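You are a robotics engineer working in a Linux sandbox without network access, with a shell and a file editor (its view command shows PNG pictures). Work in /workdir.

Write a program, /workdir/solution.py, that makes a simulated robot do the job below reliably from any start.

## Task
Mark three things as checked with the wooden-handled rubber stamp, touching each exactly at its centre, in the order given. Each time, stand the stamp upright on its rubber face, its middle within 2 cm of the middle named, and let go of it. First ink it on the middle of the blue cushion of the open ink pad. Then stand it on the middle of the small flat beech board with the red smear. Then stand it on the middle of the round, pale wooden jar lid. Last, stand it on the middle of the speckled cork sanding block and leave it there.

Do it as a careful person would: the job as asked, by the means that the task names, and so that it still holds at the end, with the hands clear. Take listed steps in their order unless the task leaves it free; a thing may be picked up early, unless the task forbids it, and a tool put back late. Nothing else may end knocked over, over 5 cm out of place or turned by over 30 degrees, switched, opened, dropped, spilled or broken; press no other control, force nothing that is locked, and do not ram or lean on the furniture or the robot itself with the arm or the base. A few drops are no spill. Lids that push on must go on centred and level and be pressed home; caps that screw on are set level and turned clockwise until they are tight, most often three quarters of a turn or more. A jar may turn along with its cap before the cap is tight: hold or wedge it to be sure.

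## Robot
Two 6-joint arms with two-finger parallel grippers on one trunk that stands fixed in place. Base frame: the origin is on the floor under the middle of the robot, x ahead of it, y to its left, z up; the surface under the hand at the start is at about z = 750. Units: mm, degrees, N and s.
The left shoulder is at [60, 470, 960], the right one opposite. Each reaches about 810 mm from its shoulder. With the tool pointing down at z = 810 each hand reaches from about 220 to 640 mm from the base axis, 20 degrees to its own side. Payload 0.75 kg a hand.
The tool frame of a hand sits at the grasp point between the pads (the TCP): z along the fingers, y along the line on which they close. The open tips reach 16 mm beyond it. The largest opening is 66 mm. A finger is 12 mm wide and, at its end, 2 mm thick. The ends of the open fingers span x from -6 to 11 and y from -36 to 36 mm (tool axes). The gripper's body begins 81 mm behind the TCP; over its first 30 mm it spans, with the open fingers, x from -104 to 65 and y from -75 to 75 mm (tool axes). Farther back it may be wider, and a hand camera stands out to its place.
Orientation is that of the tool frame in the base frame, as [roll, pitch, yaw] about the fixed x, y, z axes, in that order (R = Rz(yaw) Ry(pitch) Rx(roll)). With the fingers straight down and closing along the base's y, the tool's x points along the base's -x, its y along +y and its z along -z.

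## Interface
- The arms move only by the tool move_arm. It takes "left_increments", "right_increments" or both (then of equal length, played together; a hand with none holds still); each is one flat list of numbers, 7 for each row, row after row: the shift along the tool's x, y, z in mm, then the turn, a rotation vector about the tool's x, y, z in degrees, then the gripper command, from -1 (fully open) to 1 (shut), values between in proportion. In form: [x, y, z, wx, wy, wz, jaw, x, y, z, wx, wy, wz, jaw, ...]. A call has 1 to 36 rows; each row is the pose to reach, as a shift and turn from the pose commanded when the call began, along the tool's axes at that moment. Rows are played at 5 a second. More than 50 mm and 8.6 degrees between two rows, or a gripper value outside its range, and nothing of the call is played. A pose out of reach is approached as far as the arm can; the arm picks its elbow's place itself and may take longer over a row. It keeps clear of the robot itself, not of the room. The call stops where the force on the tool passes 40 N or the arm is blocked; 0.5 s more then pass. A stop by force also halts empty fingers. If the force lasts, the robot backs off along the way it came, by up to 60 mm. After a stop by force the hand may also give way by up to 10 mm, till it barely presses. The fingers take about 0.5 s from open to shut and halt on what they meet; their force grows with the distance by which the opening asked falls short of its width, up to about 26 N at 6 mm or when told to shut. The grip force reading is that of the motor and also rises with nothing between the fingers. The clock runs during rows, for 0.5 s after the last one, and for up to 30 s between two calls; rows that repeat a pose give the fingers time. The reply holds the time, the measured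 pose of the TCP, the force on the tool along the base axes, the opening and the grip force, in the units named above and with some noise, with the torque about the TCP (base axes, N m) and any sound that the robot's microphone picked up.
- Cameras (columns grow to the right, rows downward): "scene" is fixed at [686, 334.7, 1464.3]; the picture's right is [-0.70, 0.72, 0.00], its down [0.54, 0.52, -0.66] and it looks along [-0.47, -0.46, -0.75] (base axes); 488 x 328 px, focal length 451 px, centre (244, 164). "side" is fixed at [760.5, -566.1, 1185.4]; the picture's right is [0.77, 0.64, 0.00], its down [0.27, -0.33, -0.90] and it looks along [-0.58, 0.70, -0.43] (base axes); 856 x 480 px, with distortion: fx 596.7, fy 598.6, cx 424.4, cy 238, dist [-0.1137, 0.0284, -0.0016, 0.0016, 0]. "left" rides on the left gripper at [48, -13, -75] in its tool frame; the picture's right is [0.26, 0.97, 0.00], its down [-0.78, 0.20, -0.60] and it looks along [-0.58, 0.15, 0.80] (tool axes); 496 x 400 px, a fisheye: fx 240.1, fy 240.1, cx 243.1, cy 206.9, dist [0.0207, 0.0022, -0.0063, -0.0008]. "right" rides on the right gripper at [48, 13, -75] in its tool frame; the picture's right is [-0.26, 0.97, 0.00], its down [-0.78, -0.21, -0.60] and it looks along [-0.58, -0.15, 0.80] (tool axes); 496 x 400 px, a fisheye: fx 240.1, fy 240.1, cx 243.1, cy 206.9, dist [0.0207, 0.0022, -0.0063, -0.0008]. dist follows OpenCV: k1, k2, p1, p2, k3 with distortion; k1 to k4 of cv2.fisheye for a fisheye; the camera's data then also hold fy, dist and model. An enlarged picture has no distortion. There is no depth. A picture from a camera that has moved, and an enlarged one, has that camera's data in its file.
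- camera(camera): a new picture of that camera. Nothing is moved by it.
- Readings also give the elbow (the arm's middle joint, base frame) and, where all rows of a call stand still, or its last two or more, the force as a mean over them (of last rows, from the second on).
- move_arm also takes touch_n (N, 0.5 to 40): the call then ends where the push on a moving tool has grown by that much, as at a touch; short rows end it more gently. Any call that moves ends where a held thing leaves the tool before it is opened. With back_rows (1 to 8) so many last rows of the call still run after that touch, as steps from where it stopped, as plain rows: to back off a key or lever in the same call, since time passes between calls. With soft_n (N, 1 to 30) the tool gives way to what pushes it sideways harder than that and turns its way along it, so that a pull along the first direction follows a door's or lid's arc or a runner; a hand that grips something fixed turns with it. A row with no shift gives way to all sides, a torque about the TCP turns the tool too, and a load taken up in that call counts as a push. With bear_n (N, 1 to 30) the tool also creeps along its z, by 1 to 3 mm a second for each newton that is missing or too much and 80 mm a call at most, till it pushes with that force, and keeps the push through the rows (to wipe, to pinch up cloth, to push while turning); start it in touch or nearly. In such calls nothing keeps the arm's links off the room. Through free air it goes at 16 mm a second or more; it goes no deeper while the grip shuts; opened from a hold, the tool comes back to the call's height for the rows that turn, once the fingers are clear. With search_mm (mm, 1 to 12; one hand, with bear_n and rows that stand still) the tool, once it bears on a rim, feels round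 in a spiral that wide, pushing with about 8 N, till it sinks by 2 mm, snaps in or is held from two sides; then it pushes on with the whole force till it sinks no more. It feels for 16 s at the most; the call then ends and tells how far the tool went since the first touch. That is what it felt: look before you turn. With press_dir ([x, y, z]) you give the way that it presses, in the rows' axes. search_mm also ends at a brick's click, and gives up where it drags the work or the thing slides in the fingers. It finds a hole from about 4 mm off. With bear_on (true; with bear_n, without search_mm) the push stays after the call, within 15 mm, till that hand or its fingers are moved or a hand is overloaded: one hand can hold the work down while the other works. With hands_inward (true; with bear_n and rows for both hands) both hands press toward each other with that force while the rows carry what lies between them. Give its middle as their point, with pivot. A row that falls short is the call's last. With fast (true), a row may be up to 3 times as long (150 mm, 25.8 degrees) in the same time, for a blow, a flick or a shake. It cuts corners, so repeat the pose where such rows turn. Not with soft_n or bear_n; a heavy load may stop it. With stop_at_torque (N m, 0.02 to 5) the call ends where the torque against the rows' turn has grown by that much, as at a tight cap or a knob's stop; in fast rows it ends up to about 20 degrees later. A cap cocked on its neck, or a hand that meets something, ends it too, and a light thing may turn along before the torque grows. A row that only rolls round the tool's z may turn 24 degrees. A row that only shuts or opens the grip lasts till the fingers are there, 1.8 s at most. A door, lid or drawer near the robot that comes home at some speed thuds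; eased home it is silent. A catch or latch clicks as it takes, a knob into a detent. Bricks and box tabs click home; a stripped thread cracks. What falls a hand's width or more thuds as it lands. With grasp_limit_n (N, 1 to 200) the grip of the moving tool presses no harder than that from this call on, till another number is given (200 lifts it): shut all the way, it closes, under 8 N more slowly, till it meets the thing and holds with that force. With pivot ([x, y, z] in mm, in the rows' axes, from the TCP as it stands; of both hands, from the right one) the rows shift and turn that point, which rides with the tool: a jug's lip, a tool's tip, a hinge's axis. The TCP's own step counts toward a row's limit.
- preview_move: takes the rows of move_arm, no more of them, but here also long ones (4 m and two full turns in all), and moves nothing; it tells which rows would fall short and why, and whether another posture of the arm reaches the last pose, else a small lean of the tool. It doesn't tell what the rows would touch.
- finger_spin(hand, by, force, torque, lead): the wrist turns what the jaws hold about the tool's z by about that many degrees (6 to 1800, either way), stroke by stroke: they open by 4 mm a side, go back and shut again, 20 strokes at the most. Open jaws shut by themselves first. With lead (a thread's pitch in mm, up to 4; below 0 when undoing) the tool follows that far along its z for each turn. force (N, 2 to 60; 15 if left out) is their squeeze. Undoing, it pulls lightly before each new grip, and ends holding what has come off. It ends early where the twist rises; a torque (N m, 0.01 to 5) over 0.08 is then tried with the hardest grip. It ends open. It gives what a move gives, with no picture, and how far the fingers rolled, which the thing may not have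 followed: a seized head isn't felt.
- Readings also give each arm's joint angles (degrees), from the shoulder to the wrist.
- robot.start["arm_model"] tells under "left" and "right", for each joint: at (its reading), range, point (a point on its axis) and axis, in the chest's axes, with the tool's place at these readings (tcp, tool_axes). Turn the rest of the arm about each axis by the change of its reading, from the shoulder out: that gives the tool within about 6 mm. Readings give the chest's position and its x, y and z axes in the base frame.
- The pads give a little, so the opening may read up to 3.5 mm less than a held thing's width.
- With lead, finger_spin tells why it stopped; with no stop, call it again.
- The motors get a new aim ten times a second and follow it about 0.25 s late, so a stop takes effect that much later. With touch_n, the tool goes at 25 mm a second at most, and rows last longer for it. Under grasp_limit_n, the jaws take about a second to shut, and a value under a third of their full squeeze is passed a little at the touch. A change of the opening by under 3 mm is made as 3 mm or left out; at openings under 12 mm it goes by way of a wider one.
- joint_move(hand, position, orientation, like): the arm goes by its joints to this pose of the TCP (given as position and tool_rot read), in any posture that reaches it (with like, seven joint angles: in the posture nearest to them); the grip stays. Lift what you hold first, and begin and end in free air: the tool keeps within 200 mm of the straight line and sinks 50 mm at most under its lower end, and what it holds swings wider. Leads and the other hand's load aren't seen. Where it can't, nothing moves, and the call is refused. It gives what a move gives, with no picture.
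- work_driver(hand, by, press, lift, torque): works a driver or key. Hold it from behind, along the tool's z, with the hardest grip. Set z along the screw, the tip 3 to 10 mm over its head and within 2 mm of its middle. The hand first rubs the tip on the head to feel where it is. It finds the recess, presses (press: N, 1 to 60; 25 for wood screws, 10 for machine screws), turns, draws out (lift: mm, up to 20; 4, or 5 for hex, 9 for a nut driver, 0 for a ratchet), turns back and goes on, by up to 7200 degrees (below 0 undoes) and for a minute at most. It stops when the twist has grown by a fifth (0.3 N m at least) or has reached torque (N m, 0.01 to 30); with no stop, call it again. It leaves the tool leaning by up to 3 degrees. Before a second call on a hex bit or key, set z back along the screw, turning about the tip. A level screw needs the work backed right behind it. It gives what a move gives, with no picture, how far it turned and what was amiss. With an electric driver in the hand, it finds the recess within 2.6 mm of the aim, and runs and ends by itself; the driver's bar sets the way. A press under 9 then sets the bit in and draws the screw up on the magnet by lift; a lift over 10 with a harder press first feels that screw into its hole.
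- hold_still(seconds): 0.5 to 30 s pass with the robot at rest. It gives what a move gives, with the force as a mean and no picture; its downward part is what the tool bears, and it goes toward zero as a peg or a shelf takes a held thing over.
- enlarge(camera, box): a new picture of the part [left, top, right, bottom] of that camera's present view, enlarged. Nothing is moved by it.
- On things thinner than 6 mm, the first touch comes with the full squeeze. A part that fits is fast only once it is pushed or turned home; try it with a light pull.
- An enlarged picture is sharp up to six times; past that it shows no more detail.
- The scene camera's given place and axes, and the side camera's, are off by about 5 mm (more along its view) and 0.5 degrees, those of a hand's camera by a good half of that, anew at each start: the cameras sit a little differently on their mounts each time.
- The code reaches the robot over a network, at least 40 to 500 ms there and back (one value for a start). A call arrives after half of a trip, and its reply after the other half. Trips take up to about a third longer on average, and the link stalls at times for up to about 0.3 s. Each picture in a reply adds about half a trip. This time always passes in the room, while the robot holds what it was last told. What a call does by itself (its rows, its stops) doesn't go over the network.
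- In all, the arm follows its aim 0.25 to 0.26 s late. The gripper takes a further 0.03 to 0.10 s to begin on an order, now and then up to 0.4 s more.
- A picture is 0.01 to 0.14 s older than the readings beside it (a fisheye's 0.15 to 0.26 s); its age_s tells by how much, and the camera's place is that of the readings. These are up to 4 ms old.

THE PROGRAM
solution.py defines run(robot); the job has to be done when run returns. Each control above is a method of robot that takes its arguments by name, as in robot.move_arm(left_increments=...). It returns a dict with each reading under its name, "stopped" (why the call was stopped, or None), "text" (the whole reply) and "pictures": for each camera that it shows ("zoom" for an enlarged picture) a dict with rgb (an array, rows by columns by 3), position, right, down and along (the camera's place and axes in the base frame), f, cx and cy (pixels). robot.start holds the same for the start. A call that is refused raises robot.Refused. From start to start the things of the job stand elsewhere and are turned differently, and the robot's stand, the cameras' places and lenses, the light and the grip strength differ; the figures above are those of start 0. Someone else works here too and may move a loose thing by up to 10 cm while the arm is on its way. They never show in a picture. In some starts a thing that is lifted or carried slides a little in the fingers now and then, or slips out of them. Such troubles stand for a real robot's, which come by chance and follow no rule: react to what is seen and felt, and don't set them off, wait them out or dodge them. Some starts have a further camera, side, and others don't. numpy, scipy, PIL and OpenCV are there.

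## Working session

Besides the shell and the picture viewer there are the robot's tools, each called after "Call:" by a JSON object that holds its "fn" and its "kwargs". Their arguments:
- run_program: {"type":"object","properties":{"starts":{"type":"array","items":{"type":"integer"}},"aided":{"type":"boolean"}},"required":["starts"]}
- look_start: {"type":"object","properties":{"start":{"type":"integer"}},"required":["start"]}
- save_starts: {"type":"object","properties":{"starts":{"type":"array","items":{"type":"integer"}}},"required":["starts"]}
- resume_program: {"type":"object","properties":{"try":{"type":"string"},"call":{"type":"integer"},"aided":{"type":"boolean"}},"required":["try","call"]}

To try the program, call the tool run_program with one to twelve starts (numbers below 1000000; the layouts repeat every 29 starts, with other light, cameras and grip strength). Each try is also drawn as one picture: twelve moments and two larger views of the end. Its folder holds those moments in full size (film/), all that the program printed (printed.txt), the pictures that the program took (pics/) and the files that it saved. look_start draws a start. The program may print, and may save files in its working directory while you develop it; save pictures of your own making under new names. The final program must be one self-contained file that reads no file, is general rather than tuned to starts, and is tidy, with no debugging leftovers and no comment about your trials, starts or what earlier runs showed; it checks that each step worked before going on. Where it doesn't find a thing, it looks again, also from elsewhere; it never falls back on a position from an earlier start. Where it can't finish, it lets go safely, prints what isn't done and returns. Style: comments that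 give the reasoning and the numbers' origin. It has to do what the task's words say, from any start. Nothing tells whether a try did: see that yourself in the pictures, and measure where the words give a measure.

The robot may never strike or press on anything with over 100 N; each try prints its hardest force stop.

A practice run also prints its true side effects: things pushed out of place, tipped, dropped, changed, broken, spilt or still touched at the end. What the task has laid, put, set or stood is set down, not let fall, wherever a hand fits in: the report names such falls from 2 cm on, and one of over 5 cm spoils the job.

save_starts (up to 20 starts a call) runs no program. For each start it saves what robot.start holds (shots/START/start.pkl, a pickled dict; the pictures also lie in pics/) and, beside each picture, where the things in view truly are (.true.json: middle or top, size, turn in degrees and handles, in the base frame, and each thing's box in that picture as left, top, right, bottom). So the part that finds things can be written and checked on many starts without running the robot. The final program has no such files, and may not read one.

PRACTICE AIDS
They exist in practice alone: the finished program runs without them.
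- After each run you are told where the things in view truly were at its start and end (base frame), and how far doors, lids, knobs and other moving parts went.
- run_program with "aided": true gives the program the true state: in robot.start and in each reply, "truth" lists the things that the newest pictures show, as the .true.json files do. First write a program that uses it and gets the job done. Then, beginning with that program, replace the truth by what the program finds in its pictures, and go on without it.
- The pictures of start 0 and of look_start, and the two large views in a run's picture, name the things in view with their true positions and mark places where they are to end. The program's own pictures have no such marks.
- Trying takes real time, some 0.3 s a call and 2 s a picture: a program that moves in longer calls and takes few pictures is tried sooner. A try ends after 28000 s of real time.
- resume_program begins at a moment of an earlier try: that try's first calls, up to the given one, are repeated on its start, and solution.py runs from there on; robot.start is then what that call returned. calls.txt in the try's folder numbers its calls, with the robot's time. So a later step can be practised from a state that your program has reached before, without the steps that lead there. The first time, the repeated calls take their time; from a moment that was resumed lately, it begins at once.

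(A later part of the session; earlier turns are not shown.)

Call:
{"fn": "run_program", "kwargs": {"starts": [0], "aided": true}}

```text
start 0: the program ran to its end; ended at 95 s after 77 calls; force stops 0; side effects: none; picture: runs/004_start0/film.png
truly, at the start (base frame, mm): rubber stamp middle [396.0, -32.0, 789.0], turned -90.0 degrees; ink pad top [390.0, 80.0, 764.0], turned 82.0 degrees; beech base board middle [511.0, 16.0, 756.0], turned -138.0 degrees; lid middle [480.0, -110.0, 763.0], turned -90.0 degrees; sanding block middle [315.0, -116.0, 765.0], turned -66.0 degrees; ink pad middle [354.0, 85.0, 758.0], turned 82.0 degrees; sponge middle [370.0, -350.0, 766.0]; kitchen scale tare button middle [624.0, -125.0, 769.0], slid to -0.0 (shut 0.0, open 2.0); large brass pulley middle [510.0, 190.0, 756.0], turned -82.0 degrees; large brass pulley middle [555.0, 130.0, 756.0], turned -104.0 degrees; long steel bolt middle [482.0, 260.0, 753.0], turned 50.0 degrees; windmill sails middle [679.0, 180.0, 959.0], turned to -0.0 degrees (shut 0.0, open 360.0); spray bottle trigger middle [740.0, -233.0, 975.0], turned to -0.0 degrees (shut 0.0, open 20.0); green five-hole strip middle [605.0, 80.0, 750.0], turned -102.0 degrees; oil dish middle [590.0, -400.0, 773.0], turned -90.0 degrees; spray bottle middle [740.0, -270.0, 885.0], turned -90.0 degrees
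truly, at the end (base frame, mm): rubber stamp middle [396.0, -32.0, 789.0], turned -90.0 degrees; ink pad top [390.0, 80.0, 764.0], turned 82.0 degrees; beech base board middle [511.0, 16.0, 756.0], turned -138.0 degrees; lid middle [480.0, -110.0, 763.0], turned -90.0 degrees; sanding block middle [315.0, -116.0, 765.0], turned -66.0 degrees; sponge middle [370.0, -350.0, 766.0]; kitchen scale tare button middle [624.0, -125.0, 769.0], slid to -0.0 (shut 0.0, open 2.0); oil dish middle [590.0, -400.0, 773.0], turned -90.0 degrees; wooden sorting tray middle [400.0, 430.0, 763.0], turned -90.0 degrees; cleaning cloth middle [403.0, -504.0, 751.0], its own corners [[304.0, -411.0, 751.0], [308.0, -598.0, 751.0], [496.0, -595.0, 751.0], [492.0, -408.0, 751.0]], 100% lying open; green five-hole strip middle [424.0, 519.0, 754.0], turned -82.0 degrees; red five-hole strip middle [452.0, 520.0, 754.0], turned -96.0 degrees; long steel bolt middle [482.0, 260.0, 753.0], turned 50.0 degrees; spray bottle middle [740.0, -270.0, 885.0], turned -90.0 degrees; ink pad middle [354.0, 85.0, 758.0], turned 82.0 degrees; kitchen scale middle [710.0, -70.0, 759.0], turned -90.0 degrees
truly, parts that move: kitchen scale tare button slides from 0 (shut) to 2 (open) mm: -0 at the start, -0 to -0 on the way, -0 at the end; windmill sails turns from 0 (shut) to 360 (open) degrees: -0 at the start, -0 to -0 on the way, -0 at the end; spray bottle trigger turns from 0 (shut) to 20 (open) degrees: -0 at the start, -0 to -0 on the way, -0 at the end; winding key turns from 0 (shut) to 360 (open) degrees: 0 at the start, 0 to 0 on the way, 0 at the end
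.] err [0.4 1.6 7. ] rot [ 0.  -0.2  0.2] F [1.4, 2.4, 4.7] q [33.1, 35.0, 0.0, 97.5, -0.1, 47.3, 2.9] None
go   t 85.5 cmd [ 430. -230.  759.] err [0.5 1.5 7.6] rot [-0.  -0.1  0.2] F [1.9, 2.2, 6.0] q [33.1, 35.3, 0.0, 97.5, -0.1, 47.1, 2.9] None
go   t 86.3 cmd [ 430. -230.  756.] err [ 0.8  1.4 10. ] rot [ 0.  -0.2  0.2] F [0.9, 1.6, 9.2] q [33.1, 35.4, 0.0, 97.5, -0.1, 46.9, 2.9] None
go   t 87.1 cmd [ 430. -230.  753.] err [ 0.9  1.4 12.8] rot [ 0.  -0.2  0.2] F [-1.4, -0.7, 15.9] q [33.1, 35.4, 0.0, 97.6, -0.1, 46.9, 2.9] None
go   t 87.9 cmd [ 430. -230.  750.] err [ 1.   1.4 15.7] rot [ 0.  -0.2  0.2] F [-9.9, -5.0, 21.4] q [33.1, 35.4, 0.0, 97.6, -0.1, 46.8, 2.9] None
go   t 89.1 cmd [ 430. -230.  800.] err [ -6.8  -3.4 -12.5] rot [-1.3  1.8  0.2] F [0.0, 1.1, -8.6] q [33.1, 32.6, 0.0, 97.6, -0.1, 52.1, 2.9] None
go   t 90.3 cmd [ 430. -230.  790.] err [-4.8 -2.1 -2.4] rot [-0.8  1.2  0.2] F [-4.4, -2.1, -1.9] q [33.1, 32.6, 0.0, 97.6, -0.1, 51.4, 2.9] None
go   t 91.8 cmd [ 430. -230.  750.] err [-2.4 -0.7 36.9] rot [-0.4  0.6  0.2] F [-2.9, -1.7, -1.0] q [33.1, 32.7, 0.0, 97.6, -0.1, 50.5, 2.9] stopped in row 4 (right hand): the force on the tool changed by as much as was asked; the commanded pose now lies on the row's line, as far along as the tool got
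time_s: 91.8
left_position: [332.0, 379.8, 1000.5]
left_tool_rot: [179.6, -1.0, 179.9]
left_contact_force: [-0.1, 1.8, -1.6]
left_torque: [-0.15, -0.16, 0.03]
left_grip_width: 66.1
left_grasp_force: 0.1
left_joint angles: [18.3, -11.7, 0.0, 114.3, 0.0, 78.5, 18.2]
left_elbow: [58.0, 471.0, 1265.8]
right_position: [427.6, -230.7, 786.9]
right_tool_rot: [-179.9, -0.7, -149.8]
right_contact_force: [-2.9, -1.7, -1.0]
right_torque: [0.15, -0.32, 0.06]
right_grip_width: 0.0
right_grasp_force: 19.1
right_joint angles: [33.1, 32.7, 0.0, 97.6, -0.1, 50.5, 2.9]
right_elbow: [237.8, -353.9, 1180.0]
right joints allow a turn about the tool's z of: [170.0, -170.0]
chest position: [-0.2, 0.2, 959.9]
chest axes: [[1.0, 0.0, 0.0], [0.0, 1.0, 0.0], [0.0, 0.0, 1.0]]
stopped in row 4 (right hand): the force on the tool changed by as much as was asked; the commanded pose now lies on the row's line, as far along as the tool got
wait t 93.4 cmd [ 430. -230.  750.] err [-2.4 -0.9 36.9] rot [-0.4  0.6  0.2] F [-2.4, -0.9, 0.1] q [33.1, 32.7, 0.0, 97.6, -0.1, 50.5, 2.9] None
go   t 94.6 cmd [ 430. -230.  800.] err [-6.1 -3.4 24.5] rot [-1.3  1.9  0.1] F [-2.0, -0.9, -9.2] q [33.1, 28.6, 0.0, 96.2, -0.1, 57.7, 2.9] None
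```

```bash
cd /workdir; grep -E '^(go|wait)' runs/004_start0/printed.txt | cut -c1-220; cd runs/004_start0/pics;  python3 -c "
import cv2,numpy as np,glob
ims=[cv2.imread(f) for f in sorted(glob.glob('*_right.png'))[1:]]
while len(ims)%4: ims.append(ims[0]*0)
cv2.imwrite('/workdir/dev/v.png',np.vstack([np.hstack(ims[i:i+4]) for i in range(0,len(ims),4)]))"
```

```text
go   t 3.6 cmd [ 330.  380. 1000.] err [ 2.1 -0.9  0.6] rot [ 0.3  1.  -0.2] F [14.4, -5.4, 4.6] q [18.4, -11.6, 0.0, 114.2, 0.1, 78.5, 18.1] None
go   t 5.8 cmd [396. -32. 900.] err [ 0.  -1.5  2.1] rot [-0.5  0.3  0. ] F [-16.7, -22.1, -4.6] q [52.4, 45.0, 0.0, 50.4, 0.0, 85.3, 52.4] None
wait t 7.4 cmd [396. -32. 900.] err [ 0.5 -0.8  2.2] rot [-0.5  0.3  0. ] F [-12.2, -17.3, -2.4] q [52.4, 45.1, 0.0, 50.1, 0.0, 85.3, 52.4] None
wait t 11.0 cmd [396. -32. 900.] err [ 0.5 -0.8  2.2] rot [-0.5  0.3  0. ] F [-13.2, -17.2, -2.5] q [52.4, 45.1, 0.0, 50.1, 0.0, 85.3, 52.4] None
go   t 13.5 cmd [396. -32. 860.] err [1.6 1.1 7.8] rot [-0.1 -0.   0. ] F [4.4, 4.4, 5.5] q [52.4, 46.7, 0.0, 53.9, 0.0, 79.5, 52.4] None
wait t 15.1 cmd [396. -32. 860.] err [1.6 1.1 7.6] rot [-0. -0.  0.] F [4.0, 4.2, 6.5] q [52.4, 46.7, 0.0, 53.9, 0.0, 79.5, 52.4] None
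wait t 18.7 cmd [396. -32. 860.] err [1.6 1.1 7.6] rot [-0. -0.  0.] F [4.8, 4.5, 6.5] q [52.4, 46.7, 0.0, 53.9, 0.0, 79.5, 52.4] None
go   t 20.8 cmd [396. -32. 863.] err [1.6 1.  4.6] rot [-0.1 -0.   0. ] F [-3.6, -5.8, 2.6] q [52.4, 46.7, 0.0, 53.9, 0.0, 79.5, 52.4] None
go   t 21.6 cmd [396. -32. 866.] err [1.1 0.2 1.7] rot [-0.3  0.2  0. ] F [-4.3, -5.8, 0.6] q [52.4, 46.7, 0.0, 53.9, 0.0, 79.8, 52.4] None
go   t 22.4 cmd [396. -32. 869.] err [ 0.  -1.2 -1.3] rot [-0.6  0.4  0. ] F [-11.5, -14.3, -1.8] q [52.4, 46.7, 0.0, 53.9, 0.0, 80.2, 52.4] None
go   t 23.3 cmd [396. -32. 872.] err [-0.8 -2.  -4.3] rot [-0.9  0.6  0. ] F [-9.7, -13.5, -2.9] q [52.4, 46.7, 0.0, 53.9, 0.0, 80.5, 52.4] None
go   t 24.2 cmd [396. -32. 875.] err [-0.9 -2.2 -5.4] rot [-1.1  0.8  0. ] F [-11.6, -16.5, -3.7] q [52.4, 46.7, 0.0, 53.6, 0.0, 81.1, 52.4] None
go   t 25.0 cmd [396. -32. 872.] err [ 0.3 -1.1 -1.2] rot [-0.8  0.5  0. ] F [6.0, 7.4, 3.0] q [52.4, 46.7, 0.0, 53.3, 0.0, 81.0, 52.4] None
go   t 25.8 cmd [396. -32. 869.] err [ 0.8 -0.3  1.8] rot [-0.5  0.4  0. ] F [7.1, 9.0, 5.0] q [52.4, 46.7, 0.0, 53.3, 0.0, 80.7, 52.4] None
go   t 26.6 cmd [396. -32. 866.] err [1.1 0.2 3.8] rot [-0.3  0.2  0. ] F [5.0, 7.7, 5.1] q [52.4, 46.7, 0.0, 53.5, 0.0, 80.2, 52.4] None
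go   t 27.4 cmd [396. -32. 863.] err [1.6 0.7 5.8] rot [-0.2  0.1  0. ] F [3.9, 3.1, 5.0] q [52.4, 46.7, 0.0, 53.7, 0.0, 79.9, 52.4] None
go   t 28.2 cmd [396. -32. 860.] err [1.6 0.8 6.6] rot [-0.1  0.  -0. ] F [4.5, 4.3, 5.4] q [52.4, 46.7, 0.0, 54.1, 0.0, 79.4, 52.4] None
go   t 29.0 cmd [399. -32. 860.] err [-2.   0.   2.8] rot [-0.4  0.3  0. ] F [-16.4, -20.2, -1.4] q [52.4, 47.1, 0.0, 54.1, 0.0, 79.4, 52.4] None
go   t 29.8 cmd [402. -32. 860.] err [-2.2 -0.3  1.7] rot [-0.5  0.4 -0.2] F [-17.1, -21.6, -0.6] q [52.2, 47.6, 0.0, 53.4, 0.0, 79.7, 52.3] None
go   t 30.6 cmd [405. -32. 860.] err [-2.3 -0.4  2.5] rot [-0.5  0.3 -0.1] F [-17.5, -22.5, -1.2] q [51.9, 48.0, 0.0, 52.4, 0.0, 80.2, 52.0] None
go   t 31.5 cmd [408. -32. 860.] err [-2.5 -0.4  2.6] rot [-0.5  0.3 -0.1] F [-18.1, -21.9, -1.5] q [51.7, 48.5, 0.0, 51.5, 0.0, 80.6, 51.8] None
go   t 32.3 cmd [408. -29. 860.] err [-1.  -1.6  2.2] rot [-0.5  0.4 -0.1] F [-17.5, -23.1, -1.8] q [51.7, 49.2, 0.0, 50.1, 0.0, 81.3, 51.8] None
go   t 33.2 cmd [408. -26. 860.] err [ 0.3 -2.4  2.6] rot [-0.5  0.3 -0.1] F [-18.6, -23.5, -1.7] q [51.8, 49.9, 0.0, 48.7, 0.0, 82.0, 51.8] None
go   t 34.0 cmd [408. -23. 860.] err [-0.2 -2.1  2.4] rot [-0.5  0.3  0. ] F [-17.3, -23.6, -2.6] q [52.0, 50.7, 0.0, 47.4, 0.0, 82.6, 51.9] None
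go   t 34.8 cmd [408. -20. 860.] err [ 0.4 -2.1  1.7] rot [-0.5  0.4  0. ] F [-19.3, -24.3, -2.0] q [52.1, 51.6, 0.0, 45.7, 0.0, 83.3, 52.1] None
go   t 37.2 cmd [396. -32. 900.] err [  1.1  -0.7 -18.2] rot [-1.8  1.3 -0.3] F [19.0, 24.3, -1.7] q [52.4, 47.8, 0.0, 49.2, 0.0, 85.3, 2.6] None
wait t 38.8 cmd [396. -32. 900.] err [  1.   -0.8 -18.3] rot [-1.8  1.4 -0.2] F [19.7, 24.4, -1.4] q [52.4, 47.8, 0.0, 49.2, 0.0, 85.3, 2.6] None
go   t 43.7 cmd [396. -32. 900.] err [ -1.5  -2.  -17.8] rot [-1.8  1.3  0.5] F [20.6, 25.5, 0.7] q [52.5, 47.0, 0.0, 50.5, 0.0, 84.7, 92.0] None
wait t 45.3 cmd [396. -32. 900.] err [ -1.5  -2.  -17.9] rot [-1.8  1.3  0.4] F [20.0, 26.1, 0.0] q [52.5, 47.0, 0.0, 50.6, 0.0, 84.7, 92.1] None
go   t 50.3 cmd [396. -32. 900.] err [ -2.3  -0.1 -15.1] rot [-1.8  1.5 -0.2] F [11.3, 18.2, -2.5] q [53.2, 29.6, 0.0, 84.4, -1.9, 43.5, 4.5] None
wait t 51.9 cmd [396. -32. 900.] err [ -2.4   0.  -15.1] rot [-1.8  1.5 -0.2] F [12.0, 17.3, -2.9] q [53.2, 29.5, 0.0, 84.5, -1.9, 43.4, 4.4] None
go   t 55.0 cmd [ 480. -110.  900.] err [-2.9 -0.2 -8.6] rot [-1.2  1.2 -0. ] F [-7.3, -7.4, -4.7] q [41.0, 28.8, 0.0, 84.7, -0.7, 43.3, 1.3] None
wait t 56.6 cmd [ 480. -110.  900.] err [-2.5 -0.1 -8.1] rot [-1.2  1.2 -0. ] F [-9.6, -6.9, -4.3] q [40.9, 28.8, 0.0, 84.6, -0.7, 43.4, 1.3] None
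go   t 59.9 cmd [511.  16. 900.] err [-2.5 -2.7 -0.7] rot [-0.9  0.7 -0. ] F [-14.3, -16.8, 0.9] q [47.7, 42.6, 0.0, 64.0, -3.2, 34.7, 4.6] None
wait t 61.5 cmd [511.  16. 900.] err [-2.2 -2.3 -0.7] rot [-0.9  0.7 -0. ] F [-15.4, -18.1, 1.2] q [47.7, 42.7, 0.0, 63.9, -3.3, 34.6, 4.7] None
go   t 64.1 cmd [511.  16. 850.] err [0.7 1.  6.5] rot [-0.2 -0.   0.1] F [3.0, 5.0, 6.1] q [47.7, 46.5, 0.0, 65.7, -3.8, 28.0, 5.2] None
wait t 65.7 cmd [511.  16. 850.] err [0.4 0.8 5.4] rot [-0.2  0.   0.1] F [4.5, 5.3, 4.4] q [47.7, 46.5, 0.0, 65.9, -3.9, 27.9, 5.3] None
go   t 70.0 cmd [ 330. -120.  900.] err [ 1.3 -0.7 -9. ] rot [-1.5  0.6  0. ] F [11.7, 15.2, -2.8] q [52.4, 23.3, 0.0, 90.5, -0.5, 67.8, 2.5] None
wait t 71.6 cmd [ 330. -120.  900.] err [ 0.4 -1.  -8.6] rot [-1.4  0.8 -0.1] F [12.0, 14.0, -4.1] q [52.4, 23.2, 0.0, 90.6, -0.2, 67.8, 2.5] None
go   t 75.4 cmd [ 430. -230.  800.] err [-1.3  1.4  6.7] rot [-0.  -0.1  0.4] F [-1.5, -0.2, 5.2] q [33.2, 30.3, 0.0, 97.2, -0.1, 52.5, 2.9] None
wait t 77.0 cmd [ 430. -230.  800.] err [-1.   0.8  6.2] rot [-0.1 -0.1  0.3] F [-2.8, -1.5, 4.6] q [33.2, 30.3, 0.0, 97.2, -0.1, 52.4, 2.9] None
go   t 79.8 cmd [ 430. -230.  780.] err [0.7 2.  8.5] rot [ 0.  -0.2  0.3] F [2.3, 1.3, 4.6] q [33.2, 32.6, 0.0, 97.2, -0.1, 50.0, 2.9] None
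go   t 80.6 cmd [ 430. -230.  777.] err [1. 2. 8.] rot [ 0.1 -0.3  0.3] F [3.7, 3.8, 4.6] q [33.1, 33.0, 0.0, 97.4, -0.1, 49.4, 2.9] None
go   t 81.4 cmd [ 430. -230.  774.] err [0.9 1.9 7.9] rot [ 0.  -0.2  0.3] F [2.7, 1.6, 4.9] q [33.1, 33.4, 0.0, 97.4, -0.1, 49.1, 2.9] None
go   t 82.2 cmd [ 430. -230.  771.] err [0.8 1.9 8. ] rot [ 0.  -0.2  0.3] F [2.8, 3.0, 5.4] q [33.1, 33.8, 0.0, 97.4, -0.1, 48.7, 2.9] None
go   t 83.0 cmd [ 430. -230.  768.] err [1. 2. 8.] rot [ 0.  -0.2  0.3] F [1.8, 1.7, 5.2] q [33.1, 34.2, 0.0, 97.4, -0.1, 48.3, 2.9] None
go   t 83.8 cmd [ 430. -230.  765.] err [0.7 1.7 7.5] rot [ 0.1 -0.3  0.2] F [3.2, 3.3, 5.0] q [33.1, 34.5, 0.0, 97.5, -0.1, 47.7, 2.9] None
go   t 84.7 cmd [ 430. -230.  762.] err [0.4 1.6 7. ] rot [ 0.  -0.2  0.2] F [1.4, 2.4, 4.7] q [33.1, 35.0, 0.0, 97.5, -0.1, 47.3, 2.9] None
go   t 85.5 cmd [ 430. -230.  759.] err [0.5 1.5 7.6] rot [-0.  -0.1  0.2] F [1.9, 2.2, 6.0] q [33.1, 35.3, 0.0, 97.5, -0.1, 47.1, 2.9] None
go   t 86.3 cmd [ 430. -230.  756.] err [ 0.8  1.4 10. ] rot [ 0.  -0.2  0.2] F [0.9, 1.6, 9.2] q [33.1, 35.4, 0.0, 97.5, -0.1, 46.9, 2.9] None
go   t 87.1 cmd [ 430. -230.  753.] err [ 0.9  1.4 12.8] rot [ 0.  -0.2  0.2] F [-1.4, -0.7, 15.9] q [33.1, 35.4, 0.0, 97.6, -0.1, 46.9, 2.9] None
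go   t 87.9 cmd [ 430. -230.  750.] err [ 1.   1.4 15.7] rot [ 0.  -0.2  0.2] F [-9.9, -5.0, 21.4] q [33.1, 35.4, 0.0, 97.6, -0.1, 46.8, 2.9] None
go   t 89.1 cmd [ 430. -230.  800.] err [ -6.8  -3.4 -12.5] rot [-1.3  1.8  0.2] F [0.0, 1.1, -8.6] q [33.1, 32.6, 0.0, 97.6, -0.1, 52.1, 2.9] None
go   t 90.3 cmd [ 430. -230.  790.] err [-4.8 -2.1 -2.4] rot [-0.8  1.2  0.2] F [-4.4, -2.1, -1.9] q [33.1, 32.6, 0.0, 97.6, -0.1, 51.4, 2.9] None
go   t 91.8 cmd [ 430. -230.  750.] err [-2.4 -0.7 36.9] rot [-0.4  0.6  0.2] F [-2.9, -1.7, -1.0] q [33.1, 32.7, 0.0, 97.6, -0.1, 50.5, 2.9] stopped in row 4 (right hand): the force on the tool changed by as much as was
wait t 93.4 cmd [ 430. -230.  750.] err [-2.4 -0.9 36.9] rot [-0.4  0.6  0.2] F [-2.4, -0.9, 0.1] q [33.1, 32.7, 0.0, 97.6, -0.1, 50.5, 2.9] None
go   t 94.6 cmd [ 430. -230.  800.] err [-6.1 -3.4 24.5] rot [-1.3  1.9  0.1] F [-2.0, -0.9, -9.2] q [33.1, 28.6, 0.0, 96.2, -0.1, 57.7, 2.9] None
```

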